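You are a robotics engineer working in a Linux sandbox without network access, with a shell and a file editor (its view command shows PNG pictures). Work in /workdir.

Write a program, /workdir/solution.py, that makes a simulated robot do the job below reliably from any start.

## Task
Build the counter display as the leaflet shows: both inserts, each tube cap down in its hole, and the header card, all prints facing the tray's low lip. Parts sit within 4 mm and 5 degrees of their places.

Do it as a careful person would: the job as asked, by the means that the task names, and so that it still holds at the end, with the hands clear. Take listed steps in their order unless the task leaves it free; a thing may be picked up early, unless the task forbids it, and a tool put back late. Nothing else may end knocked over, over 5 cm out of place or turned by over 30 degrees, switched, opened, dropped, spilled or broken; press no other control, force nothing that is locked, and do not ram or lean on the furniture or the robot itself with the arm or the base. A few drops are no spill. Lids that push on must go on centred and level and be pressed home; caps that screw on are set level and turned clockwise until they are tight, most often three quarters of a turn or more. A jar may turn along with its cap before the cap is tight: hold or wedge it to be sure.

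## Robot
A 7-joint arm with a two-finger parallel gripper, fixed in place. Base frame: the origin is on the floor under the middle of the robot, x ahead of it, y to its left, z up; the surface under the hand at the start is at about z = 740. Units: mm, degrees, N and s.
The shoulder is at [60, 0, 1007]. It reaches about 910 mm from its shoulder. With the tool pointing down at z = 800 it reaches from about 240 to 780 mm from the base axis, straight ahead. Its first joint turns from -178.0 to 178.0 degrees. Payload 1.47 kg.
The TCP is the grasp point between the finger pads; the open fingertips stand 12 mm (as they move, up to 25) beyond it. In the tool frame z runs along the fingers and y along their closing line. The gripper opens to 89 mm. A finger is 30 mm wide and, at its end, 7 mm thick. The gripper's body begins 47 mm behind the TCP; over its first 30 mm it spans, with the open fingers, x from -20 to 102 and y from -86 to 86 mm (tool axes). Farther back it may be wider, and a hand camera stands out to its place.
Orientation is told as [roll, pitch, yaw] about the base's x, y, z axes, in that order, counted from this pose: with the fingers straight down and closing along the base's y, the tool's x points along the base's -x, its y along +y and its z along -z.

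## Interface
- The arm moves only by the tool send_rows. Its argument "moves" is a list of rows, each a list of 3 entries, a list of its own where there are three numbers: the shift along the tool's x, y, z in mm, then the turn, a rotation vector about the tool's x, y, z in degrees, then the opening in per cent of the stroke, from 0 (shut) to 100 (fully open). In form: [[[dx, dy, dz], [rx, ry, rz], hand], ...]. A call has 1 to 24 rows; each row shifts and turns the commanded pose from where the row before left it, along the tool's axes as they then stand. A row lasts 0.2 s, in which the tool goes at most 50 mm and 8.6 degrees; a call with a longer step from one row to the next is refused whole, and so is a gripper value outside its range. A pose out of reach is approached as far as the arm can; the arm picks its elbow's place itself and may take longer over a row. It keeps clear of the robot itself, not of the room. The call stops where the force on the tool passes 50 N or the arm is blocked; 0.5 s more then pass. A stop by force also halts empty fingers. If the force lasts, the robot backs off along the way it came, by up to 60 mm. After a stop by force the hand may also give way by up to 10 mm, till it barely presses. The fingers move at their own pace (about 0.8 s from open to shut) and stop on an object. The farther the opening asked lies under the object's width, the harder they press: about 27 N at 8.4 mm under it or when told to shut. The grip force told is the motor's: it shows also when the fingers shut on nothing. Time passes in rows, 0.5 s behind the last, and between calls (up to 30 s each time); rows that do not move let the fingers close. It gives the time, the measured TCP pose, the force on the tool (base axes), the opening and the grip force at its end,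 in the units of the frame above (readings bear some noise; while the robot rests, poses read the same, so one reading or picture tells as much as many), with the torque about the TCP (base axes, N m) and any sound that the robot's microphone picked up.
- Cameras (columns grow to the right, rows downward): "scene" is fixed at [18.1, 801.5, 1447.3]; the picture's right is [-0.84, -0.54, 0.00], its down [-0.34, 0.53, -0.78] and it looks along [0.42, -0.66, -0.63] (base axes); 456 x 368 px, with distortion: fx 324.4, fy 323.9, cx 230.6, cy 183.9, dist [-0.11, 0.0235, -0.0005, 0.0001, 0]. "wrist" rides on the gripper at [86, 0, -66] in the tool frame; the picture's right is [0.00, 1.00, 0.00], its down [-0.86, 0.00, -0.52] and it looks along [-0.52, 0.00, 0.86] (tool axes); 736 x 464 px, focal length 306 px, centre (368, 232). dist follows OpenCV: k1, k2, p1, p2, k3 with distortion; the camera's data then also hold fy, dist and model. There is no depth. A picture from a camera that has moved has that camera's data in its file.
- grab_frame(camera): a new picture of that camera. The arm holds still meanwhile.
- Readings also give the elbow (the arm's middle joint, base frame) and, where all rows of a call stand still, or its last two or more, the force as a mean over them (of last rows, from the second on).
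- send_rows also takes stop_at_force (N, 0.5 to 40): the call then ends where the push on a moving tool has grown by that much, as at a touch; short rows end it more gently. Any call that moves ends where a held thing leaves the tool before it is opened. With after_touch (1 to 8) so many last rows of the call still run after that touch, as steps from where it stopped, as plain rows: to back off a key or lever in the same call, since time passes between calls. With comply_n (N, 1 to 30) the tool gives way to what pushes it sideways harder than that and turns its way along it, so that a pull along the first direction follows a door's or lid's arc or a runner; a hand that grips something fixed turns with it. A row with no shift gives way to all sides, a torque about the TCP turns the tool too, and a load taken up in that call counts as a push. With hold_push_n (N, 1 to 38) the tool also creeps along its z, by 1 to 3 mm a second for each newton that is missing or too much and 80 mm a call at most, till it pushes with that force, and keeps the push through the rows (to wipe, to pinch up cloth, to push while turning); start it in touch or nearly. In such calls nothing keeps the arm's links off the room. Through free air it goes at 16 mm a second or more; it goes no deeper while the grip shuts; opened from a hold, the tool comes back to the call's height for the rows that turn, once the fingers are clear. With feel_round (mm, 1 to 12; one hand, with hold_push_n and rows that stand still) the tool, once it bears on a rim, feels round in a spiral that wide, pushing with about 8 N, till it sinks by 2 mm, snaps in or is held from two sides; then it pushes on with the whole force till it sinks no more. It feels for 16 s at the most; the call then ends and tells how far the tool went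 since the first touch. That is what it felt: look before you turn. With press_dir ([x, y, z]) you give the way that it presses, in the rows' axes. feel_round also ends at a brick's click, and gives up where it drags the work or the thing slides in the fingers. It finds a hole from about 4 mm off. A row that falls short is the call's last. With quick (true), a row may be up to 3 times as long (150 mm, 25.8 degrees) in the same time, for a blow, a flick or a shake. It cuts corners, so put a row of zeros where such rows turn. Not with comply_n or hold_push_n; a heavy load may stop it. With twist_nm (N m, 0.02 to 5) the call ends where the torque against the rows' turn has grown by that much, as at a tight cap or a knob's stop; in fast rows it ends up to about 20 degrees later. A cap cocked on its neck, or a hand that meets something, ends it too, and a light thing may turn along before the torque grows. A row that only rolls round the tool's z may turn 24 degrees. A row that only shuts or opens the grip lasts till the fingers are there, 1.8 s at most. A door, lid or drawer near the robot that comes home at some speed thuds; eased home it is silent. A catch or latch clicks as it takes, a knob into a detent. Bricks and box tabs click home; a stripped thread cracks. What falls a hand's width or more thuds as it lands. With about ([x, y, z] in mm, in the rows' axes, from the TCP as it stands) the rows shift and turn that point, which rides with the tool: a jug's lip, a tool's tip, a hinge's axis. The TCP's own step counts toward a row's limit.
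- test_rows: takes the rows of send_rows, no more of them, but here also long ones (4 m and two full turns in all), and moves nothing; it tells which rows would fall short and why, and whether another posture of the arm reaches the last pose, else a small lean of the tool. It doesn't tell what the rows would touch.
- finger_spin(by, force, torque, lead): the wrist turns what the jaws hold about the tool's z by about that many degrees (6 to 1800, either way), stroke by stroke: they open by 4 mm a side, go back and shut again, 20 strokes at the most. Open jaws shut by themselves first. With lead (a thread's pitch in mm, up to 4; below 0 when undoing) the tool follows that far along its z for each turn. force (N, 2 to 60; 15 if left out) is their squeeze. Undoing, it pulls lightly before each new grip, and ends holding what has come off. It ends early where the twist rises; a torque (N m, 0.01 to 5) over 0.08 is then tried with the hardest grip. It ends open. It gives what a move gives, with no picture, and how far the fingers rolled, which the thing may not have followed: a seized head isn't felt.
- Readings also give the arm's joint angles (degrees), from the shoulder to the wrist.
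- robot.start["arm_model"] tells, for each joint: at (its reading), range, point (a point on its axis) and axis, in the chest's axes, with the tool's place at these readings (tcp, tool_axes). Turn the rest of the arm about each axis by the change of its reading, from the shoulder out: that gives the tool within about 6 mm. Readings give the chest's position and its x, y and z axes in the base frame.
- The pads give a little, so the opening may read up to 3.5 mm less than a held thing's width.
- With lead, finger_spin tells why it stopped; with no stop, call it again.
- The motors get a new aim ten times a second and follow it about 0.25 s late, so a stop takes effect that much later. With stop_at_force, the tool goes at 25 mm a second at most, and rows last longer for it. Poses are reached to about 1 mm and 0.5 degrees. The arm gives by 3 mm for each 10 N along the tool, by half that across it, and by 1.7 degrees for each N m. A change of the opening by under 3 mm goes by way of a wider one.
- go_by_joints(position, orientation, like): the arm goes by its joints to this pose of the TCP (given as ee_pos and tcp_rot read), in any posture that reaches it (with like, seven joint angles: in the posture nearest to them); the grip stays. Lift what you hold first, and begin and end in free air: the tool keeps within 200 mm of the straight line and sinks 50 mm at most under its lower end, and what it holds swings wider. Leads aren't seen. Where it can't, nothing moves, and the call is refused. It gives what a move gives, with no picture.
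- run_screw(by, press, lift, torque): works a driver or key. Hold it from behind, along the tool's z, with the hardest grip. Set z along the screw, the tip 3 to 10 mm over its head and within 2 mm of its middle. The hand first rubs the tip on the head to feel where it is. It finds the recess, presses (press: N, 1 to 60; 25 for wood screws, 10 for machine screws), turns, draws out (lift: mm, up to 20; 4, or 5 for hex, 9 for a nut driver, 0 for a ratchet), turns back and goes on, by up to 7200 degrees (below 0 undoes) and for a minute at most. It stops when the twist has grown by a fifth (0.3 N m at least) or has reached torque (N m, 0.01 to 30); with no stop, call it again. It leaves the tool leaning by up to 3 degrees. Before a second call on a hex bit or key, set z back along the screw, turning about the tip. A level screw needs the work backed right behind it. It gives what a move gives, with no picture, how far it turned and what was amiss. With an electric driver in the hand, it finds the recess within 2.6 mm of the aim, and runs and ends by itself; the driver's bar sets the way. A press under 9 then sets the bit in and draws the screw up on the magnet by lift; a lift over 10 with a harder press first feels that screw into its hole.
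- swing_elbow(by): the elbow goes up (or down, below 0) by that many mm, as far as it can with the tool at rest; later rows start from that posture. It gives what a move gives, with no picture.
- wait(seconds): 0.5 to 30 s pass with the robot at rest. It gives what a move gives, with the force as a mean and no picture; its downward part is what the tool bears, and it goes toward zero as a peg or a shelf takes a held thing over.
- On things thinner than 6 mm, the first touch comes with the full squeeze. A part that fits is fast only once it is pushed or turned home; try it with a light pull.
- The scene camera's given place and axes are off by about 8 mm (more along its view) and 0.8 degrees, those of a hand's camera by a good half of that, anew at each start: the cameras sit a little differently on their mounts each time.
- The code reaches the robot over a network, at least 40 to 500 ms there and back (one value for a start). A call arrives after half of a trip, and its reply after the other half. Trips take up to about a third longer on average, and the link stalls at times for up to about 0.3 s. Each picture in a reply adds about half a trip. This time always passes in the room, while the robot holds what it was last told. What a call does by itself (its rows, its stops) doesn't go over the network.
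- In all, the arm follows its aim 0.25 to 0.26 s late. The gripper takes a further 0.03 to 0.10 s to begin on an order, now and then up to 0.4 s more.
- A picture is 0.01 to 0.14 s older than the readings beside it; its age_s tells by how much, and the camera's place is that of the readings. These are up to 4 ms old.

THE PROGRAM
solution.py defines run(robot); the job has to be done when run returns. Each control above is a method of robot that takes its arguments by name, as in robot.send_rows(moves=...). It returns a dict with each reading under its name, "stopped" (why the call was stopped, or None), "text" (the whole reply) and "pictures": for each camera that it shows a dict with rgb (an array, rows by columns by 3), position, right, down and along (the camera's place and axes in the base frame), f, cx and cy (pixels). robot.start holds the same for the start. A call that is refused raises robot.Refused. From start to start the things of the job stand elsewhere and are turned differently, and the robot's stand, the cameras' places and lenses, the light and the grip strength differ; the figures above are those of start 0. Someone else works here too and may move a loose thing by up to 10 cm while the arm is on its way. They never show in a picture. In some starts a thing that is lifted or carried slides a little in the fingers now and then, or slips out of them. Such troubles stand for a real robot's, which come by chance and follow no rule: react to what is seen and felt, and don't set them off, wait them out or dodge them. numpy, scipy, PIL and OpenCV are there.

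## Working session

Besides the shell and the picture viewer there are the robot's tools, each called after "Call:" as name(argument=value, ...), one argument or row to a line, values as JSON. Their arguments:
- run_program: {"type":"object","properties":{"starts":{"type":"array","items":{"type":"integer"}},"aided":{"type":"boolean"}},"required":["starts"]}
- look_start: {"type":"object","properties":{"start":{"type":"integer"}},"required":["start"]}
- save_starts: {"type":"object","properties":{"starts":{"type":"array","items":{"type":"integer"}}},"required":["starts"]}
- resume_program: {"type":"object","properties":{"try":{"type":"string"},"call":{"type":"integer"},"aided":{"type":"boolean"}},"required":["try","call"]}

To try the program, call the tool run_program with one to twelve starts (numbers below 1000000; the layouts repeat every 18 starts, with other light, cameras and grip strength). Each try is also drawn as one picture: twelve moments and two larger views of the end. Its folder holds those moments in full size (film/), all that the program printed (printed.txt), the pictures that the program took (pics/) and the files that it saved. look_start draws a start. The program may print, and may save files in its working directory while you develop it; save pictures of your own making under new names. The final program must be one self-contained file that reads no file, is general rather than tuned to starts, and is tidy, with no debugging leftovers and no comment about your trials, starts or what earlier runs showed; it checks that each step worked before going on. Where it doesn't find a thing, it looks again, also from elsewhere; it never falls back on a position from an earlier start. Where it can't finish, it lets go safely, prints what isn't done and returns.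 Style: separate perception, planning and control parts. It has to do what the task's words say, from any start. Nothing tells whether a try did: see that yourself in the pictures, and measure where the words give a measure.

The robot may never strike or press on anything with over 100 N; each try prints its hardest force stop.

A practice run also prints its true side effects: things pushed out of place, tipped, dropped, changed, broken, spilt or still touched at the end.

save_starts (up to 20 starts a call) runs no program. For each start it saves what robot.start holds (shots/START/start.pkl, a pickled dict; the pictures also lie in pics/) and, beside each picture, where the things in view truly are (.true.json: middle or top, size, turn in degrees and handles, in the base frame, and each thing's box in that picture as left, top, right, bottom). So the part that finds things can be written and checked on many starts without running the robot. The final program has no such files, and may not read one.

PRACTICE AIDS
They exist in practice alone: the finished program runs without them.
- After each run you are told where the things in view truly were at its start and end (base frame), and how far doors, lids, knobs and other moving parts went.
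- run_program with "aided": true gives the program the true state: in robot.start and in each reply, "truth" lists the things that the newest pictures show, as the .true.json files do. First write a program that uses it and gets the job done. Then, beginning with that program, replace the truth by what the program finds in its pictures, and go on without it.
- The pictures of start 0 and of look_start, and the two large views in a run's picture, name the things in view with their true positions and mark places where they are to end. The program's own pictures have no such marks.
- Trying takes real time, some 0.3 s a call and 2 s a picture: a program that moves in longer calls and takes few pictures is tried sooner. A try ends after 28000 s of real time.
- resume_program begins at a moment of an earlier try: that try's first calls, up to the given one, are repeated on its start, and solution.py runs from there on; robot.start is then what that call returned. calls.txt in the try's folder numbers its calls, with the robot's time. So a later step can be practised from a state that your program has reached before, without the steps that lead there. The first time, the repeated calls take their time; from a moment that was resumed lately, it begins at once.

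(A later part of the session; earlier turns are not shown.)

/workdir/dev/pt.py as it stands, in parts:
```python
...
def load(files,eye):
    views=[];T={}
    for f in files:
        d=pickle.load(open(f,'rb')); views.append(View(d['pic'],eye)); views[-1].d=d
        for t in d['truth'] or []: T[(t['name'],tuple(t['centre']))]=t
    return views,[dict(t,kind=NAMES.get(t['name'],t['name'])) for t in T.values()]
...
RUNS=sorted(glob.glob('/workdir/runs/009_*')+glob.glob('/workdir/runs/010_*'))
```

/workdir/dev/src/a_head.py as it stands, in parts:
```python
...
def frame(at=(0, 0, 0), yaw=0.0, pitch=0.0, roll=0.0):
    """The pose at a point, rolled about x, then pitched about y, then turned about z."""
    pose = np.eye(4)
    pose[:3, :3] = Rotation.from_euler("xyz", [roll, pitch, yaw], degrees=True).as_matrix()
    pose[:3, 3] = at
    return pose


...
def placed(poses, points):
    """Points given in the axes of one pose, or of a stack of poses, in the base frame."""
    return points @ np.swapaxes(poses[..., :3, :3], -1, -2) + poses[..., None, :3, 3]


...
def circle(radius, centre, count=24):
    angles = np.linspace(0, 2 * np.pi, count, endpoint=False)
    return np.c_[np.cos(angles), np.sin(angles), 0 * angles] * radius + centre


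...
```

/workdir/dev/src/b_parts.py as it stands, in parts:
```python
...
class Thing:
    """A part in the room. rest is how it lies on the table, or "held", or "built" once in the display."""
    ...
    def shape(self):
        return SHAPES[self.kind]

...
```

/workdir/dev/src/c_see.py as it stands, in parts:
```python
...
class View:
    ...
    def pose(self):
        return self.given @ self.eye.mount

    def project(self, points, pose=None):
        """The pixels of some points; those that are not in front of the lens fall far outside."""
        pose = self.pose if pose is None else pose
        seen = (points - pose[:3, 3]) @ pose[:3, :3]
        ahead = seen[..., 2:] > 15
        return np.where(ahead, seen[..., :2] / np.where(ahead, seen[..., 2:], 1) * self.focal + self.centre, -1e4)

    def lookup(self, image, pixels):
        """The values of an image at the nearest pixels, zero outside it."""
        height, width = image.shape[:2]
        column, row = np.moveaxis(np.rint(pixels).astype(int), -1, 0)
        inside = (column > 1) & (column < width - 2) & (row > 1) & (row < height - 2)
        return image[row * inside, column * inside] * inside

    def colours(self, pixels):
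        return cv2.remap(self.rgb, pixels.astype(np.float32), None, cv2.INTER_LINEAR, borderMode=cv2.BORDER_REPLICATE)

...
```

```bash
cd /workdir; cat dev/pt.py; echo ------; cat dev/t1.py; echo ------; cat dev/t3.py; echo -----; cat solution.py; echo ----; cat dev/base.py; cat dev/mont.py; ls runs runs/008*; ls start0/pics
```

```text
import pickle,glob,sys,time
for f in ('a_head','b_parts','c_see','d_stock','e_plan'): exec(open(f'/workdir/dev/src/{f}.py').read())
np.set_printoptions(precision=2,suppress=True,linewidth=170)
NAMES={'display tray':'tray','tall display insert':'tall insert','low display insert':'low insert','header card':'card','body cream travel tube':'cream tube','foot balm travel tube':'pink tube','hand cream travel tube':'green tube','display leaflet':'leaflet','slotted block':'block'}
def load(files,eye):
    views=[];T={}
    for f in files:
        d=pickle.load(open(f,'rb')); views.append(View(d['pic'],eye)); views[-1].d=d
        for t in d['truth'] or []: T[(t['name'],tuple(t['centre']))]=t
    return views,[dict(t,kind=NAMES.get(t['name'],t['name'])) for t in T.values()]
def err(th,T):
    m=th.middle
    if th.kind=='leaflet': m=placed(th.pose,np.array([[0,96.5,132.]]))[0]
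    c=[t for t in T if t['kind']==th.kind]
    if not c: return np.r_[m[:2],0]
    t=min(c,key=lambda t:np.linalg.norm(t['centre']-m)); dy=wrapped(heading(th.pose)-t['yaw'])
    if 'insert' in th.kind: dy=(dy+90)%180-90
    return np.r_[(m-t['centre'])[:2],dy]
def draw(view,things,scale=1,reach=None):
    im=cv2.resize(np.clip(view.rgb,0,255).astype(np.uint8)[:,:,::-1],None,fx=scale,fy=scale,interpolation=cv2.INTER_CUBIC)
    m=cv2.resize((~view.open).astype(np.uint8),None,fx=scale,fy=scale,interpolation=cv2.INTER_NEAREST)>0
    im[m]=im[m]//2+np.uint8([60,0,0])
    for th in things:
        for line in [silhouette(view,th)]+[rim_line(view,th,r) for r in th.shape.rims]:
            for u in view.project(placed(th.pose,line[0])): cv2.circle(im,tuple(((u+.5)*scale).astype(int)),0 if scale<2 else 1,(0,0,255),-1)
        if reach:
            for e in edges_of(view,th,reach,[o for o in things if o is not th]):
                for u in e.pixels: cv2.circle(im,tuple(((u+.5)*scale).astype(int)),0 if scale<2 else 1,(0,255,0),-1)
    return im
RUNS=sorted(glob.glob('/workdir/runs/009_*')+glob.glob('/workdir/runs/010_*'))
------
exec(open('/workdir/dev/pt.py').read())
F=lambda e:str(np.round(e).astype(int).tolist()).replace(' ','')
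for run in RUNS[int(sys.argv[1]):int(sys.argv[2])]:
    eye=Eye(); t0=time.time()
    views,T=load(sorted(glob.glob(run+'/s?.pkl')),eye)
    W=take_stock(eye,views)
    print(run[-7:],len(W),F(twist_between(np.eye(4),eye.mount)[:3]),end=' ')
    for t in W:
        if t.kind in('tin','block'): continue
        print(t.kind[:3]+F(err(t,T)),'%d/%d'%(100*eye.shows(views,t),100*eye.fit(views,t,LEANING if t.kind=='card' else ON_TABLE,[o for o in W if o is not t],(2,))[1]),end=' ')
    print('t %.1f'%(time.time()-t0))
    pickle.dump((eye.mount,[(t.kind,t.pose,t.rest) for t in W]),open(run+'/stock.pk','wb'))
------
exec(open('/workdir/dev/pt.py').read())
kin=Kinematics((60,0,1007))
def desc(m):
    g=m.grasp; T=inverse(m.thing.pose)@g.pose
    z=g.pose[:3,2]; 
    return '%s>%s c%d/%d/%d tilt%d'%(m.thing.rest[0],m.target.rest[0],g.cost,m.pick.cost,m.put.cost,np.degrees(np.arccos(-z[2])))
for run in RUNS[int(sys.argv[1]):int(sys.argv[2])]:
    eye=Eye(); W=[Thing(*w) for w in pickle.load(open(run+'/stock.pk','rb'))[1]]
    P=Planner(kin,eye,W); P.mark_ground(); t0=time.time()
    one=lambda k:[t for t in W if t.kind==k][0]
    q=kin.posture(P.survey_poses()[-1]); out=[]
    assert all(kin.posture(p) is not None for p in P.survey_poses())
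    def do(th,goals):
        global q
        for i in range(4):
            t1=time.time(); m=P.next_move(th,goals); t1=time.time()-t1
            if m is None: out.append('FAIL '+th.kind+str(th.middle.round())); th.pose,th.rest=goals[0][1].pose,'built'; return
            r1=P.space(m.grasp.opening).route(q,m.pick.before)
            r2=P.space(m.grasp.width,th,m.grasp.hold,without=[th]).route(m.pick.before,m.put.before)
            if r1 is None or r2 is None: out.append('NOROUTE %s %s'%(r1 is None,r2 is None))
            if not th.is_tube or m.target.rest=='lying' or m.grasp.cost>25 or t1>4: out.append(th.kind[:4]+' '+desc(m)+(' n%d'%len(r2) if r2 is not None else '')+(' T%.0f'%t1 if t1>4 else ''))
            th.pose,th.rest=m.target.pose,m.target.rest
            q=kin.posture(shifted(m.put.pose,m.put.way),m.put.before)
            if th.rest=='built': return
        out.append('LOOP')
    tray=one('tray')
    for k in INSERT_HEIGHTS:
        do(one(k),insert_goals(one(k),tray)); one(k).pose=insert_goals(one(k),tray)[0][1].pose
    for k,row in TUBE_ROWS.items():
        order=range(4) if tray.pose[:3,0]@kin.outward(tray.middle)>0 else range(3,-1,-1)
        for i in order:
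            c=[t for t in W if t.kind==row[i]+' tube' and t.rest!='built']
            th=min(c,key=lambda t:np.linalg.norm(t.middle[:2]-[60,0]))
            do(th,[(0,hole_goal(th,one(k),i))])
    do(one('card'),[(0,slot_goal(one('card'),tray))])
    print(run[-7:],'t %.0f'%(time.time()-t0),' | '.join(out),flush=True)
-----
import numpy as np, cv2, pickle, json
from scipy.spatial.transform import Rotation as Rot
R0=np.diag([-1.,1.,-1.])
def rpy2R(r): return Rot.from_euler('xyz',r,degrees=True).as_matrix()@R0
def R2rpy(R): return Rot.from_matrix(R@R0.T).as_euler('xyz',degrees=True)
class Arm:
    def __init__(s,robot):
        s.r=robot; s.last=robot.start; s.hand=100.; s.n=0
    @property
    def p(s): return np.array(s.last['ee_pos'],float)
    @property
    def R(s): return rpy2R(s.last['tcp_rot'])
    def rows(s,p0,Ra,p1,Rb,step=45,turn=8,hand=None):
        hand=s.hand if hand is None else hand
        rv=Rot.from_matrix(Ra.T@Rb).as_rotvec(degrees=True)
        n=int(max(1,np.ceil(np.linalg.norm(p1-p0)/step),np.ceil(np.linalg.norm(rv)/turn)))
        out=[];R=Ra
        for i in range(n):
            out.append([(R.T@(p1-p0)/n).tolist(),(rv/n).tolist(),hand])
            R=R@Rot.from_rotvec(rv/n,degrees=True).as_matrix()
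        return out
    def move(s,p,R=None,step=45,turn=8,**kw):
        R=s.R if R is None else R; p=np.array(p,float)
        rows=s.rows(s.p,s.R,p,R,step,turn)
        for i in range(0,len(rows),24):
            s.last=s.r.send_rows(moves=rows[i:i+24],**kw)
            if s.last['stopped']: break
        print('move',np.round(p,1),np.round(R2rpy(R),1),'->',s.last['ee_pos'],s.last['tcp_rot'],s.last['stopped'],'F',s.last['wrist_force'],'w',s.last['width'],'q',s.last['joint angles'])
        return s.last
    def grip(s,mm):
        s.hand=float(np.clip(mm/89*100,0,100))
        s.last=s.r.send_rows(moves=[[[0,0,0],[0,0,0],s.hand]])
        print('grip',mm,s.last['width'],s.last['grip_force'],s.last['ee_pos'],s.last['wrist_force'])
    def snap(s,name,cam='wrist'):
        r=s.r.grab_frame(camera=cam)
        pickle.dump({'pic':r['pictures'][cam],'truth':r.get('truth'),'ee':s.last['ee_pos'],'rot':s.last['tcp_rot'],'width':s.last['width']},open(name+'.pkl','wb'))
        return r
def things(r):
    t=r['truth']
    return t['things'] if isinstance(t,dict) else t
AX=np.array([[0,0,1],[0,1,0],[0,0,1],[0,1,0],[0,0,1],[0,1,0],[0,0,1]],float)
PT=np.array([[60,0,0],[60,0,0],[60,0,293],[112.5,0,293],[35,0,635.5],[35,0,635.5],[-41,0,732.5]])+[0,0,1007.]
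TCP0=np.array([-41,0,882.3+1007]); RT0=np.diag([-1.,-1,1])
def fk(q):
    R=np.eye(3);t=np.zeros(3);P=[];A=[]
    for i in range(7):
        P.append(R@PT[i]+t);A.append(R@AX[i])
        c,s=np.cos(np.radians(q[i])),np.sin(np.radians(q[i]))
        E=np.array([[c,-s,0],[s,c,0],[0,0,1]]) if i%2==0 else np.array([[c,0,s],[0,1,0],[-s,0,c]])
        t=R@(PT[i]-E@PT[i])+t;R=R@E
    return R@TCP0+t,R@RT0,np.array(P),np.array(A)
def ik(p,R,q0,it=60):
    q=np.array(q0,float)
    for k in range(it):
        p1,R1,P,A=fk(q)
        e=np.r_[(p-p1)/300,Rot.from_matrix(R@R1.T).as_rotvec()]
        J=np.vstack([np.cross(A,p1-P).T/300,A.T])
        J=np.vstack([J,[0,0,1,0,0,0,0]]);e=np.r_[e,-np.radians(q[2])]
        if np.abs(e).max()<1e-5: break
        d=np.linalg.solve(J.T@J+1e-4*np.eye(7),J.T@e)
        q+=np.degrees(d*min(1,0.4/np.abs(d).max()))
    return q,np.abs(e).max()<1e-3
def postures(p,R):
    """all elbow-up solutions with joint 3 at zero"""
    q7=np.radians(np.arange(-176,176.1,1.))
    c,s=np.cos(q7)[:,None],np.sin(q7)[:,None]
    u=-(c*R[:,0]-s*R[:,1]); n=-(s*R[:,0]+c*R[:,1]); z=R[:,2]
    W=p-246.8*z+76*u-[60,0,1007]
    q1=np.arctan2(W[:,1],W[:,0]);r=np.hypot(W[:,0],W[:,1]);D=np.hypot(r,W[:,2])
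    a,b=np.hypot(52.5,293),np.hypot(77.5,342.5);oa,ob=np.arctan2(52.5,293),np.arctan2(77.5,342.5)
    with np.errstate(invalid='ignore'):
        bend=np.arccos((D*D-a*a-b*b)/(2*a*b))
    q4=bend+oa+ob
    q2=np.arctan2(r,W[:,2])-np.arctan2(b*np.sin(bend),a+b*np.cos(bend))-oa
    e=q2+q4; f=np.stack([np.sin(e)*np.cos(q1),np.sin(e)*np.sin(q1),np.cos(e)],1)
    y=np.stack([-np.sin(q1),np.cos(q1),0*q1],1); x=np.cross(y,f)
    q5=np.arctan2(-(n*x).sum(1),(n*y).sum(1)); q6=np.arctan2(-(u*f).sum(1),f@z)
    g=(f*n).sum(1); Q=np.degrees(np.stack([q1,q2,0*q1,q4,q5,q6,q7],1))
    out=[]
    for i in np.nonzero(g[:-1]*g[1:]<=0)[0]:
        t=g[i]/(g[i]-g[i+1]); out.append(Q[i]+t*((Q[i+1]-Q[i]+180)%360-180))
    return out
def hand(yaw,tilt=0.):
    """yaw: azimuth of tool x (camera side); tilt>0 swings the fingers away from the camera side"""
    return Rot.from_euler('z',yaw,degrees=True).as_matrix()@Rot.from_euler('y',tilt,degrees=True).as_matrix()@np.diag([1.,-1,-1])
def wrap(a): return (a+180)%360-180
def solve(p,R):
    az=np.degrees(np.arctan2(p[1],p[0]-60)); yaw=np.degrees(np.arctan2(-R[0,1],R[1,1]))+180
    q,ok=ik(np.array(p,float),R,[az,10,0,100,0,70,wrap(az-yaw)])
    return q,ok
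class Arm2(Arm):
    def __init__(s,r):
        super().__init__(r); s.cp=s.p; s.cR=s.R; s.log=[]; s.verbose=True
    def rep(s,tag):
        e=s.p-s.cp; er=Rot.from_matrix(s.R@s.cR.T).as_rotvec(degrees=True)
        q=s.last['joint angles']
        if s.verbose: print(tag,s.last['time_s'],np.round(s.cp),'err',np.round(e,1),np.round(er,1),s.last['stopped'] or '','q',np.round(q).astype(int),'F',s.last['wrist_force'],'w',s.last['width'],s.last['grip_force'])
        s.log.append((tag,s.cp,s.cR,s.p,s.R,q))
    def go(s,p,R=None,**kw):
        R=s.cR if R is None else R
        p=np.array(p,float); rows=s.rows(s.cp,s.cR,p,R,kw.pop('step',45))
        for i in range(0,len(rows),24): s.last=s.r.send_rows(moves=rows[i:i+24],**kw)
        s.cp,s.cR=p,R; s.rep('go')
        if s.last['stopped']: s.cp=s.p
    def still(s,n=2):
        s.last=s.r.send_rows(moves=[[[0,0,0],[0,0,0],s.hand]]*n); s.rep('  still')
    def joints(s,p,R,like=None):
        p=np.array(p,float)
        if like is None:
            like,ok=solve(p,R)
            if not ok or abs(like[6])>172 or like[3]<28: print('no ik',p,like); return False
        s.last=s.r.go_by_joints(position=p.tolist(),orientation=R2rpy(R).tolist(),like=[float(v) for v in like])
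        s.cp,s.cR=p,R; s.rep('joints'); return True
def tip(w): return 12+np.sqrt(55**2-(35.465-(88.6-w)/2)**2)-42.04
def Rz(a): return Rot.from_euler('z',a,degrees=True).as_matrix()
def best_yaw(p,yaws):
    az=np.degrees(np.arctan2(p[1],p[0]-60)); return min(yaws,key=lambda y:abs(wrap(az-y)))
def show(a,name,cam='scene'):
    r=a.snap('t%02d'%a.n,cam); a.n+=1
    L=[t for t in things(r) if name in t['name']]
    L.sort(key=lambda t:np.linalg.norm(np.array(t['centre'])-a.p))
    for t in L[:1]: print('     TRUTH',t['name'],t['centre'],t['yaw'],t['tilt'])
    return L[0] if L else None
def pick(p,R):
    S=[q for q in postures(np.array(p,float),R) if q[5]>0 and abs(q[4])<150]; return S[0]
def run(robot):
    a=Arm2(robot); a.verbose=False
    a.go(a.p+[0,0,1100-a.p[2]])
    for k,(az,r,z,tl) in enumerate([(-25,350,1170,-31),(10,350,1170,-31),(45,350,1170,-31),(42,520,1170,-38),(10,500,1170,-38),(-22,480,1170,-38)]):
        R=hand(az,tl); c=np.array([60+r*np.cos(np.radians(az)),r*np.sin(np.radians(az)),z]); p=c-R@[86,0,-66]
        try: a.joints(p,R,pick(p,R))
        except robot.Refused as e: print('REFUSED',k,e); a.go(p,R)
        if np.linalg.norm(a.p-p)>1: print('off',k,a.p-p)
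        a.snap('s%d'%k,'wrist')
----
import numpy as np, cv2, pickle, json
from scipy.spatial.transform import Rotation as Rot
R0=np.diag([-1.,1.,-1.])
def rpy2R(r): return Rot.from_euler('xyz',r,degrees=True).as_matrix()@R0
def R2rpy(R): return Rot.from_matrix(R@R0.T).as_euler('xyz',degrees=True)
class Arm:
    def __init__(s,robot):
        s.r=robot; s.last=robot.start; s.hand=100.; s.n=0
    @property
    def p(s): return np.array(s.last['ee_pos'],float)
    @property
    def R(s): return rpy2R(s.last['tcp_rot'])
    def rows(s,p0,Ra,p1,Rb,step=45,turn=8,hand=None):
        hand=s.hand if hand is None else hand
        rv=Rot.from_matrix(Ra.T@Rb).as_rotvec(degrees=True)
        n=int(max(1,np.ceil(np.linalg.norm(p1-p0)/step),np.ceil(np.linalg.norm(rv)/turn)))
        out=[];R=Ra
        for i in range(n):
            out.append([(R.T@(p1-p0)/n).tolist(),(rv/n).tolist(),hand])
            R=R@Rot.from_rotvec(rv/n,degrees=True).as_matrix()
        return out
    def move(s,p,R=None,step=45,turn=8,**kw):
        R=s.R if R is None else R; p=np.array(p,float)
        rows=s.rows(s.p,s.R,p,R,step,turn)
        for i in range(0,len(rows),24):
            s.last=s.r.send_rows(moves=rows[i:i+24],**kw)
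            if s.last['stopped']: break
        print('move',np.round(p,1),np.round(R2rpy(R),1),'->',s.last['ee_pos'],s.last['tcp_rot'],s.last['stopped'],'F',s.last['wrist_force'],'w',s.last['width'],'q',s.last['joint angles'])
        return s.last
    def grip(s,mm):
        s.hand=float(np.clip(mm/89*100,0,100))
        s.last=s.r.send_rows(moves=[[[0,0,0],[0,0,0],s.hand]])
        print('grip',mm,s.last['width'],s.last['grip_force'],s.last['ee_pos'],s.last['wrist_force'])
    def snap(s,name,cam='wrist'):
        r=s.r.grab_frame(camera=cam)
        pickle.dump({'pic':r['pictures'][cam],'truth':r.get('truth'),'ee':s.last['ee_pos'],'rot':s.last['tcp_rot'],'width':s.last['width']},open(name+'.pkl','wb'))
        return r
def things(r):
    t=r['truth']
    return t['things'] if isinstance(t,dict) else t
import sys,cv2,numpy as np,pickle
# usage: mont.py out cols scale rot files...
out,cols,sc,rot=sys.argv[1],int(sys.argv[2]),float(sys.argv[3]),int(sys.argv[4])
ims=[]
for f in sys.argv[5:]:
    if f.endswith('.pkl'):
        d=pickle.load(open(f,'rb')); im=np.ascontiguousarray(d['pic']['rgb'][:,:,::-1])
    else: im=cv2.imread(f)
    if rot: im=np.ascontiguousarray(im[::-1,::-1])
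    im=cv2.resize(im,None,fx=sc,fy=sc,interpolation=cv2.INTER_CUBIC if sc>1 else cv2.INTER_AREA)
    cv2.putText(im,f.split('/')[-1],(4,14),0,0.5,(0,255,255),1)
    ims.append(im)
H=max(i.shape[0] for i in ims);W=max(i.shape[1] for i in ims)
ims=[cv2.copyMakeBorder(i,0,H-i.shape[0],0,W-i.shape[1],0) for i in ims]
while len(ims)%cols: ims.append(np.zeros_like(ims[0]))
cv2.imwrite(out,np.vstack([np.hstack(ims[i:i+cols]) for i in range(0,len(ims),cols)]))
runs:
002_start1
003_start0
004_start0
005_start0
005_start16
005_start5
006_start0
007_start0
008_start0
009_start19
009_start20
009_start21
009_start22
009_start24
009_start25
009_start26
009_start27
009_start28
010_start18
010_start23
010_start29
010_start30
010_start31
010_start32
010_start33
010_start34
010_start35

runs/008_start0:
calls.txt
film
film.png
pics
printed.txt
solution.py
t00.pkl
t01.pkl
t02.pkl
t03.pkl
t04.pkl
t05.pkl
t06.pkl
t07.pkl
t08.pkl
t09.pkl
t10.pkl
t11.pkl
t12.pkl
t13.pkl
t14.pkl
t15.pkl
t16.pkl
t17.pkl
t18.pkl
t19.pkl
t20.pkl
t21.pkl
t22.pkl
t23.pkl
t24.pkl
t25.pkl
t26.pkl
t27.pkl
t28.pkl
t29.pkl
t30.pkl
t31.pkl
t32.pkl
t33.pkl
t34.pkl
t35.pkl
t36.pkl
t37.pkl
t38.pkl
t39.pkl
t40.pkl
t41.pkl
t42.pkl
000_scene.json
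000_scene.png
000_wrist.json
000_wrist.png
```

View /workdir/start0/pics/000_scene.png

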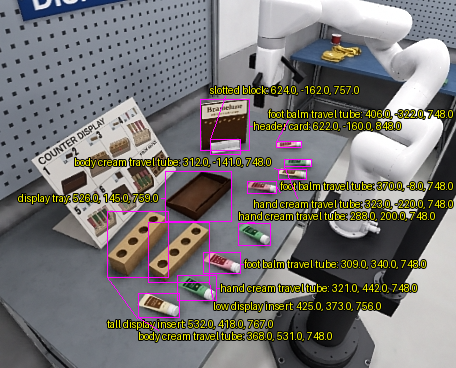

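View /workdir/start0/pics/000_wrist.png

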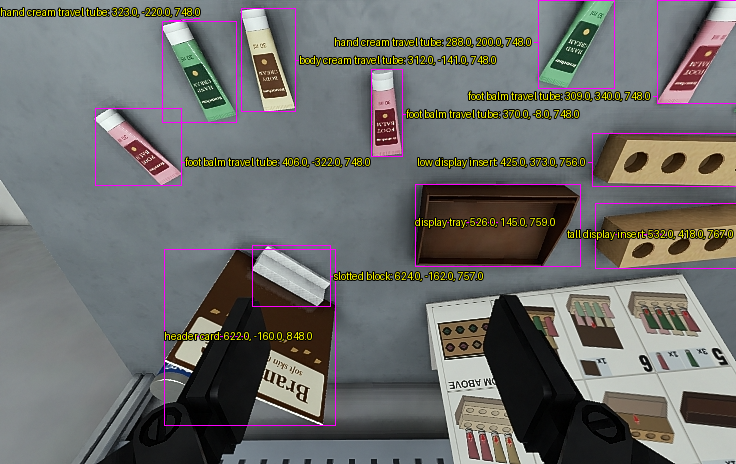

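```bash
cd /workdir; cat dev/leaf.py; ls -t view | head -50; cat runs/008_start0/solution.py | tail -90
```

```text
import cv2,numpy as np,pickle,json
def proj(p,P):
    P=np.asarray(P,float)-p['position']; x=P@p['right'];y=P@p['down'];z=P@p['along'];x=x/z;y=y/z
    if 'dist' in p:
        k1,k2,p1,p2,k3=p['dist'];r=x*x+y*y;s=1+k1*r+k2*r*r+k3*r**3
        x,y=x*s+2*p1*x*y+p2*(r+2*x*x),y*s+p1*(r+2*y*y)+2*p2*x*y
    return np.stack([p['cx']+p['f']*x,p['cy']+p.get('fy',p['f'])*y],-1)
ims=[]
for i in range(18):
    d=pickle.load(open(f'shots/{i}/start.pkl','rb'))
    T=json.load(open(f'shots/{i}/pics/000_scene.true.json'))['things']
    p=d['pictures']['wrist']
    tu=np.array([t['centre'] for t in T if 'tube' in t['name']])
    x0=tu[:,0].min()+370; y0=tu[:,1].mean()+170
    u,v=np.meshgrid(np.linspace(330,-330,420),np.linspace(330,-80,260))
    out=[]
    for c in ('wrist','scene'):
        p=d['pictures'][c]
        P=np.stack([x0+v*np.cos(np.radians(55)),y0+u,740+v*np.sin(np.radians(55))],-1)
        m=proj(p,P).astype(np.float32)
        out.append(cv2.remap(p['rgb'][:,:,::-1],m[...,0],m[...,1],cv2.INTER_CUBIC))
    ims.append(out[0] if i not in (3,5,14,15,16,17,1) else out[1])
ims+= [ims[0]*0]*2
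cv2.imwrite('view/a.png',np.vstack([np.hstack(ims[i:i+4]) for i in range(0,20,4)]))
a.png
m.png
b.png
wrist2.png
scene2.png
wrist1.png
scene1.png
wrist0.png
scene0.png
        bend=np.arccos((D*D-a*a-b*b)/(2*a*b))
    q4=bend+oa+ob
    q2=np.arctan2(r,W[:,2])-np.arctan2(b*np.sin(bend),a+b*np.cos(bend))-oa
    e=q2+q4; f=np.stack([np.sin(e)*np.cos(q1),np.sin(e)*np.sin(q1),np.cos(e)],1)
    y=np.stack([-np.sin(q1),np.cos(q1),0*q1],1); x=np.cross(y,f)
    q5=np.arctan2(-(n*x).sum(1),(n*y).sum(1)); q6=np.arctan2(-(u*f).sum(1),f@z)
    g=(f*n).sum(1); Q=np.degrees(np.stack([q1,q2,0*q1,q4,q5,q6,q7],1))
    out=[]
    for i in np.nonzero(g[:-1]*g[1:]<=0)[0]:
        t=g[i]/(g[i]-g[i+1]); out.append(Q[i]+t*((Q[i+1]-Q[i]+180)%360-180))
    return out
def hand(yaw,tilt=0.):
    """yaw: azimuth of tool x (camera side); tilt>0 swings the fingers away from the camera side"""
    return Rot.from_euler('z',yaw,degrees=True).as_matrix()@Rot.from_euler('y',tilt,degrees=True).as_matrix()@np.diag([1.,-1,-1])
def wrap(a): return (a+180)%360-180
def solve(p,R):
    az=np.degrees(np.arctan2(p[1],p[0]-60)); yaw=np.degrees(np.arctan2(-R[0,1],R[1,1]))+180
    q,ok=ik(np.array(p,float),R,[az,10,0,100,0,70,wrap(az-yaw)])
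    return q,ok
class Arm2(Arm):
    def __init__(s,r):
        super().__init__(r); s.cp=s.p; s.cR=s.R; s.log=[]; s.verbose=True
    def rep(s,tag):
        e=s.p-s.cp; er=Rot.from_matrix(s.R@s.cR.T).as_rotvec(degrees=True)
        q=s.last['joint angles']
        if s.verbose: print(tag,s.last['time_s'],np.round(s.cp),'err',np.round(e,1),np.round(er,1),s.last['stopped'] or '','q',np.round(q).astype(int),'F',s.last['wrist_force'],'w',s.last['width'],s.last['grip_force'])
        s.log.append((tag,s.cp,s.cR,s.p,s.R,q))
    def go(s,p,R=None,**kw):
        R=s.cR if R is None else R
        p=np.array(p,float); rows=s.rows(s.cp,s.cR,p,R,kw.pop('step',45))
        for i in range(0,len(rows),24): s.last=s.r.send_rows(moves=rows[i:i+24],**kw)
        s.cp,s.cR=p,R; s.rep('go')
        if s.last['stopped']: s.cp=s.p
    def still(s,n=2):
        s.last=s.r.send_rows(moves=[[[0,0,0],[0,0,0],s.hand]]*n); s.rep('  still')
    def joints(s,p,R,like=None):
        p=np.array(p,float)
        if like is None:
            like,ok=solve(p,R)
            if not ok or abs(like[6])>172 or like[3]<28: print('no ik',p,like); return False
        s.last=s.r.go_by_joints(position=p.tolist(),orientation=R2rpy(R).tolist(),like=[float(v) for v in like])
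        s.cp,s.cR=p,R; s.rep('joints'); return True
def tip(w): return 12+np.sqrt(55**2-(35.465-(88.6-w)/2)**2)-42.04
def Rz(a): return Rot.from_euler('z',a,degrees=True).as_matrix()
def best_yaw(p,yaws):
    az=np.degrees(np.arctan2(p[1],p[0]-60)); return min(yaws,key=lambda y:abs(wrap(az-y)))
def show(a,name,cam='scene'):
    r=a.snap('t%02d'%a.n,cam); a.n+=1
    L=[t for t in things(r) if name in t['name']]
    L.sort(key=lambda t:np.linalg.norm(np.array(t['centre'])-a.p))
    for t in L[:1]: print('     TRUTH',t['name'],t['centre'],t['yaw'],t['tilt'])
    return L[0] if L else None
def pick(p,R):
    S=[q for q in postures(np.array(p,float),R) if q[5]>0 and abs(q[4])<150]; return S[0]
def run(robot):
    a=Arm2(robot)
    def J(p,R=None):
        R=a.cR if R is None else R
        try: a.joints(p,R,pick(p,R))
        except robot.Refused as e: print('REFUSED',p,e); a.go(p,R)
    T=things(robot.start)
    g=lambda n:[t for t in T if n in t['name']][0]
    a.go(a.p+[0,0,1100-a.p[2]])
    J([420,100,1080],hand(0))
    tp=np.array([526.3,144.7,740]); ty=88.9
    for name,H,y,depth,zrel,c in (('tall',54,24,13,0.5,[532,418]),('low',32,-32.3,7,30.5,[425,373])):
        t=g(name); c=np.array([*c,760.]); yaw=best_yaw(c,[t['yaw'],t['yaw']+180])
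        a.grip(72); z=740+H-depth+tip(55)
        J([c[0],c[1],900],hand(yaw)); J([c[0],c[1],z]); a.grip(46); a.go([c[0],c[1],z+90]); show(a,name,'wrist')
        d=tp+Rz(ty)@[0,y,0]; yaw=best_yaw(d,[ty,ty+180])
        J([d[0],d[1],z+80],hand(yaw)); J([d[0],d[1],z+41]); show(a,name,'wrist')
        a.go([d[0],d[1],z+3+zrel],step=4,stop_at_force=4); show(a,name,'wrist'); a.grip(59); a.go([d[0],d[1],900]); show(a,name,'wrist'); show(a,'tray','wrist')
    for k,(c,yw,t1,dep) in enumerate((([309,340],-90,30,7),([321,442],-92,30,18),([288,200],-103,22,35))):
        az=yw+90; ax=Rz(az)@[np.cos(np.radians(8)),0,-np.sin(np.radians(8))]
        cen=np.array([*c,748.]); R=hand(az,t1)
        corner=cen+ax*2; corner[2]=741.5
        p=corner-R@[15,0,tip(31)]
        a.grip(48); J(p+[0,0,80],R); show(a,'tube','wrist'); J(p+[0,0,6]);a.go(p,step=3,stop_at_force=4); a.grip(20); t=show(a,'tube','wrist')
        a.go(p+[0,0,100])
        Rt=np.array([Rz(az)@[0,-1,0],np.cross(ax,Rz(az)@[0,-1,0]),ax]).T
        cap=cen-50*ax; Rrel=Rt.T@R; prel=Rt.T@(p-cap)
        spot=np.array([470,460,740.]); best=None
        Rs=Rz(20); R2=Rs@Rrel; p2=spot+Rs@prel
        J(p2+[0,0,80],R2); show(a,'tube','wrist'); a.go(p2+[0,0,8]); a.go(p2-[0,0,4],step=2,stop_at_force=3); show(a,'tube')
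        a.grip(55); a.go(a.cp-R2[:,2]*50+[0,0,30]); a.go(a.cp+[0,0,100]); t=show(a,'tube','wrist')
        c=np.array(t['centre'],float); yaw=best_yaw(c,[t['yaw'],t['yaw']+180]); a.grip(35)
        J([c[0],c[1],900],hand(yaw)); show(a,'tube','wrist'); z=840-dep+24.5; J([c[0],c[1],z]); a.grip(0); show(a,'tube','wrist'); a.go([c[0],c[1],z+140]); show(a,'tube','wrist')
        d=tp+Rz(ty)@[(k-1.5)*47,24,0]; yaw2=ty
        J([d[0],d[1],z+140],hand(yaw2)); J([d[0],d[1],z+60]); show(a,'tube','wrist'); a.go([d[0],d[1],z+20],step=2,stop_at_force=3); show(a,'tube','wrist'); a.grip(25); a.go([d[0],d[1],980]); show(a,'tube','wrist')
        J([400,300,1000],hand(0))
```

```bash
cd /workdir; cat > dev/leaf2.py <<'EOF'
exec(open('/workdir/dev/pt.py').read())
ims=[]
for run in RUNS:
    eye=Eye(); m,W=pickle.load(open(run+'/stock.pk','rb')); eye.mount=m
    views,T=load(sorted(glob.glob(run+'/s?.pkl')),eye)
    L=[Thing(*w) for w in W if w[0]=='leaflet'][0]
    u,v=np.meshgrid(np.linspace(-210,210,380),np.linspace(150,0,140))
    P=placed(L.pose@frame(roll=-27),np.stack([u,0*u,v],-1).reshape(-1,3)).reshape(*u.shape,3)
    best=max(views,key=lambda w:w.lookup(w.open,w.project(P)).mean()-np.linalg.norm(w.pose[:3,3]-P.mean((0,1)))/3000)
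    im=best.colours(best.project(P)).clip(0,255).astype(np.uint8)[:,:,::-1].copy()
    cv2.putText(im,run[-7:],(2,12),0,0.45,(0,0,255),1); ims.append(im)
ims+= [ims[0]*0]*2
cv2.imwrite('view/a.png',np.vstack([np.hstack(ims[i:i+4]) for i in range(0,20,4)]))
EOF
python3 dev/leaf2.py
```

```text
(no output)
```

View /workdir/view/a.png

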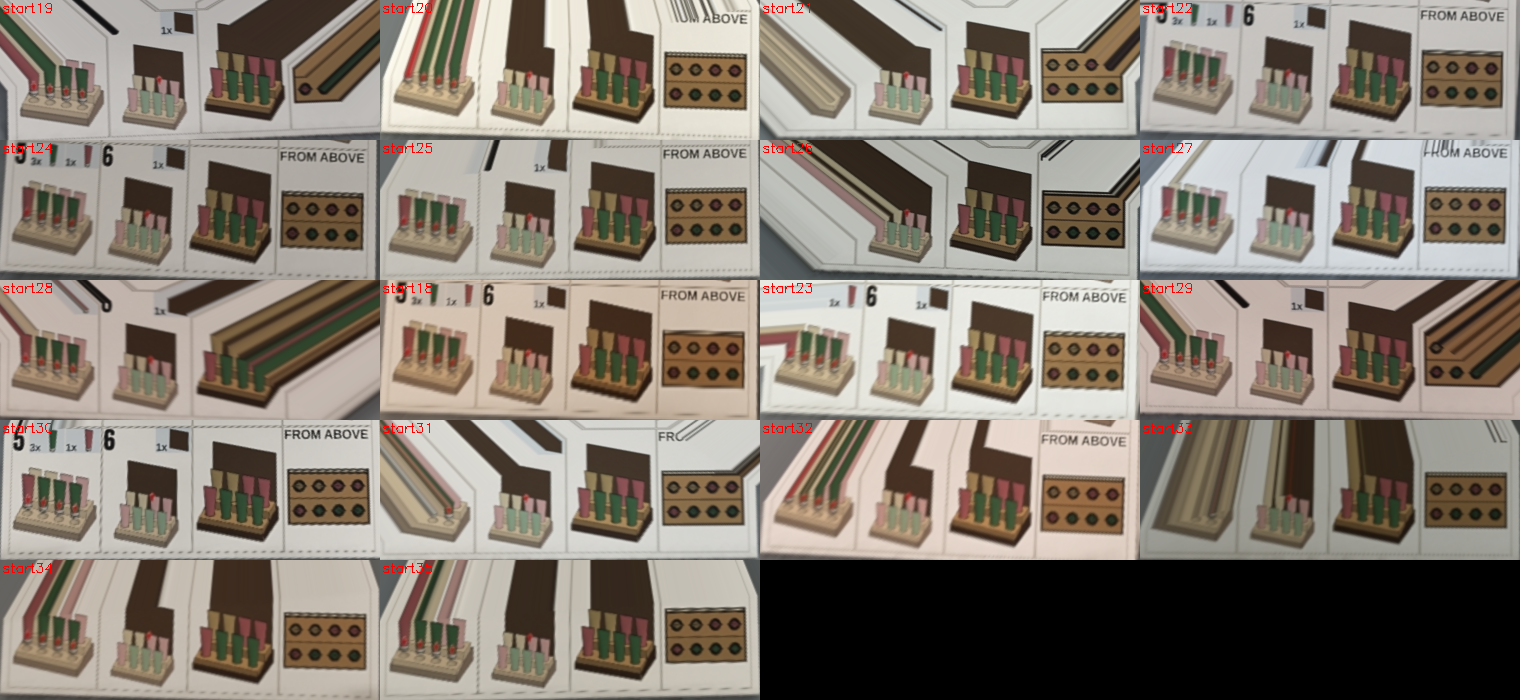

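```bash
cd /workdir; export OMP_NUM_THREADS=1 OPENBLAS_NUM_THREADS=1; sed -i 's/np.arccos(-z\[2\])/np.arccos(np.clip(-z[2],-1,1))/' dev/t3.py; (timeout 550 python3 dev/t3.py 0 9 > /tmp/a.txt 2>&1 &  timeout 550 python3 dev/t3.py 9 18 > /tmp/b.txt 2>&1; wait); cat /tmp/a.txt /tmp/b.txt
```

```text
start19 t 9 tall u>b c0/0/18 tilt0 n2 | low  u>u c72/0/104 tilt12 n2 | low  u>b c0/0/38 tilt0 n2 | FAIL pink tube[518. -57. 748.] | card u>b c64/29/27 tilt10 n2
start20 t 22 tall u>u c66/9/109 tilt20 n4 | tall u>b c0/0/8 tilt0 n3 | low  u>b c0/0/21 tilt0 n3 | crea l>l c0/0/90 tilt0 n2 | gree l>l c0/13/76 tilt0 n2 | card u>b c10/0/16 tilt1 n3
start21 t 12 tall u>u c120/24/92 tilt17 n3 | tall u>b c0/0/8 tilt0 n3 | low  u>b c16/26/37 tilt0 n3 | crea l>l c15/0/152 tilt15 n3 | card u>b c28/0/6 tilt4 n3
start22 t 23 tall u>b c0/0/15 tilt0 n3 | low  u>b c0/0/23 tilt0 n4 | crea l>l c0/0/111 tilt0 n2 | gree l>l c0/0/68 tilt0 n2 T5 | card u>b c10/0/16 tilt1 n3
start24 t 23 tall u>b c0/0/13 tilt0 n3 | low  u>b c0/0/24 tilt0 n2 | pink l>l c0/0/89 tilt0 n4 T4 | FAIL cream tube[344. -87. 748.] | crea l>l c0/0/67 tilt0 n2 | gree l>l c0/10/136 tilt0 n2 T4 | card u>b c10/0/14 tilt1 n3
start25 t 9 tall u>b c0/0/16 tilt0 n2 | low  u>b c16/0/38 tilt0 n2 | card u>b c10/0/21 tilt1 n3
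start26 t 27 tall u>u c64/10/197 tilt35 n4 | tall u>b c0/0/13 tilt0 n4 | low  u>b c0/0/22 tilt0 n4 | crea l>l c0/0/117 tilt0 n2 T4 | FAIL pink tube[516.  61. 748.] | gree l>l c0/0/88 tilt0 n2 | gree l>l c0/0/44 tilt0 n2 | card u>b c10/0/20 tilt1 n3
start27 t 41 tall u>u c30/0/82 tilt20 n3 | tall u>b c0/0/13 tilt0 n3 | low  u>u c30/0/104 tilt20 n3 | low  u>b c0/0/28 tilt0 n4 | crea l>l c0/0/149 tilt0 n2 T22 | gree l>l c0/0/64 tilt0 n2 | card u>b c10/0/13 tilt1 n4
start28 t 19 tall u>u c76/16/140 tilt35 n3 | tall u>b c0/0/11 tilt0 n3 | low  u>u c30/0/102 tilt20 n2 | low  u>b c0/0/28 tilt0 n2 | crea l>l c0/0/120 tilt0 n2 | gree l>l c0/0/68 tilt0 n2 T4 | pink l>l c0/0/84 tilt0 n2 | card u>b c28/0/14 tilt4 n2
start18 t 18 tall u>b c0/0/15 tilt0 n3 | low  u>b c0/0/24 tilt0 n4 | card u>b c10/0/20 tilt1 n4
start23 t 28 tall u>b c0/2/25 tilt0 n2 | low  u>b c0/0/29 tilt0 n4 | crea l>l c0/0/100 tilt0 n4 | pink l>l c0/0/101 tilt0 n3 | gree l>l c0/0/105 tilt0 n2 | gree l>l c0/0/71 tilt0 n2 T5 | card u>b c10/0/12 tilt1 n4
start29 t 52 tall u>b c0/1/13 tilt0 n3 | low  u>b c0/0/25 tilt0 n4 | crea l>l c0/16/115 tilt0 n3 T23 | crea l>l c0/0/98 tilt0 n2 | pink l>l c0/0/59 tilt0 n2 | pink l>l c0/0/104 tilt0 n3 T4 | gree l>l c0/0/102 tilt0 n3 | gree l>l c0/2/61 tilt0 n2 | card u>b c10/0/15 tilt1 n3
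start30 t 14 tall u>b c0/0/19 tilt0 n2 | low  u>b c0/0/25 tilt0 n2 | pink l>l c0/0/76 tilt0 n2 T4 | card u>b c32/0/10 tilt15 n3
start31 t 25 tall u>u c112/9/144 tilt35 n3 | tall u>b c8/2/7 tilt0 n3 | low  u>b c16/1/32 tilt0 n3 | crea l>l c0/0/172 tilt0 n2 | pink l>l c0/0/94 tilt0 n3 | gree l>l c0/0/63 tilt0 n2 | FAIL green tube[573. 242. 748.] | gree l>l c0/0/80 tilt0 n2 T5 | card u>b c10/0/12 tilt1 n4
start32 t 33 tall u>u c30/0/121 tilt20 n3 | tall u>b c0/0/11 tilt0 n3 | low  u>b c0/0/25 tilt0 n2 | pink l>l c0/0/77 tilt0 n2 T13 | crea l>l c45/25/145 tilt45 n2 | gree l>l c0/0/88 tilt0 n2 | card u>b c10/0/10 tilt1 n2
start33 t 14 tall u>b c16/18/22 tilt0 n2 | low  u>b c0/0/32 tilt0 n4 | pink l>l c0/0/61 tilt0 n2 | card u>b c45/0/37 tilt29 n3
start34 t 38 tall u>b c0/0/13 tilt0 n2 | low  u>b c0/0/26 tilt0 n3 | pink l>l c0/0/91 tilt0 n2 T9 | gree l>l c0/0/54 tilt0 n2 | card u>b c10/0/8 tilt1 n4
start35 t 11 tall u>b c16/0/22 tilt0 n2 | low  u>b c0/0/37 tilt0 n4 | card u>b c32/0/31 tilt15 n3
```

```bash
cd /workdir; cat >> dev/pt.py <<'EOF'
def topdown(W,title='',sc=0.55,extra=()):
    im=np.full((int(800*sc),int(1200*sc),3),235,np.uint8)
    f=lambda P:np.c_[(700-P[:,1])*sc,(950-P[:,0])*sc].astype(np.int32)
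    col={'tray':(30,50,90),'card':(0,0,0),'block':(160,160,160),'leaflet':(255,200,200),'tin':(200,80,0),'tall insert':(60,140,190),'low insert':(110,190,230),'cream tube':(120,200,200),'pink tube':(160,110,240),'green tube':(80,160,60)}
    for t in sorted(W,key=lambda t:(t.kind!='leaflet',t.kind!='tray')):
        cv2.fillConvexPoly(im,cv2.convexHull(f(placed(t.pose,t.shape.corners))),col[t.kind])
        if t.is_tube: cv2.circle(im,tuple(f(placed(t.pose,np.array([[0,0,8.]])))[0]),3,(0,0,0),-1)
        if t.kind=='tray': cv2.polylines(im,[f(placed(t.pose,np.array([[-99,60,0],[99,60,0.]])))],0,(0,0,255),2)
    for r in (320,690): cv2.circle(im,tuple(f(np.array([[60,0.]]))[0]),int(r*sc),(200,200,200),1)
    for P in extra:
        for u in f(P): cv2.circle(im,tuple(u),1,(0,0,255),-1)
    cv2.putText(im,title,(4,16),0,0.55,(0,0,0),1); return im
EOF
cat > dev/t.py <<'EOF'
exec(open('/workdir/dev/pt.py').read())
ims=[topdown([Thing(*w) for w in pickle.load(open(r+'/stock.pk','rb'))[1]],r[-7:],0.62) for r in RUNS if r[-2:] in ('19','24','26','31')]
cv2.imwrite('view/a.png',np.vstack([np.hstack(ims[i:i+2]) for i in (0,2)]))
EOF
python3 dev/t.py
```

```text
(no output)
```

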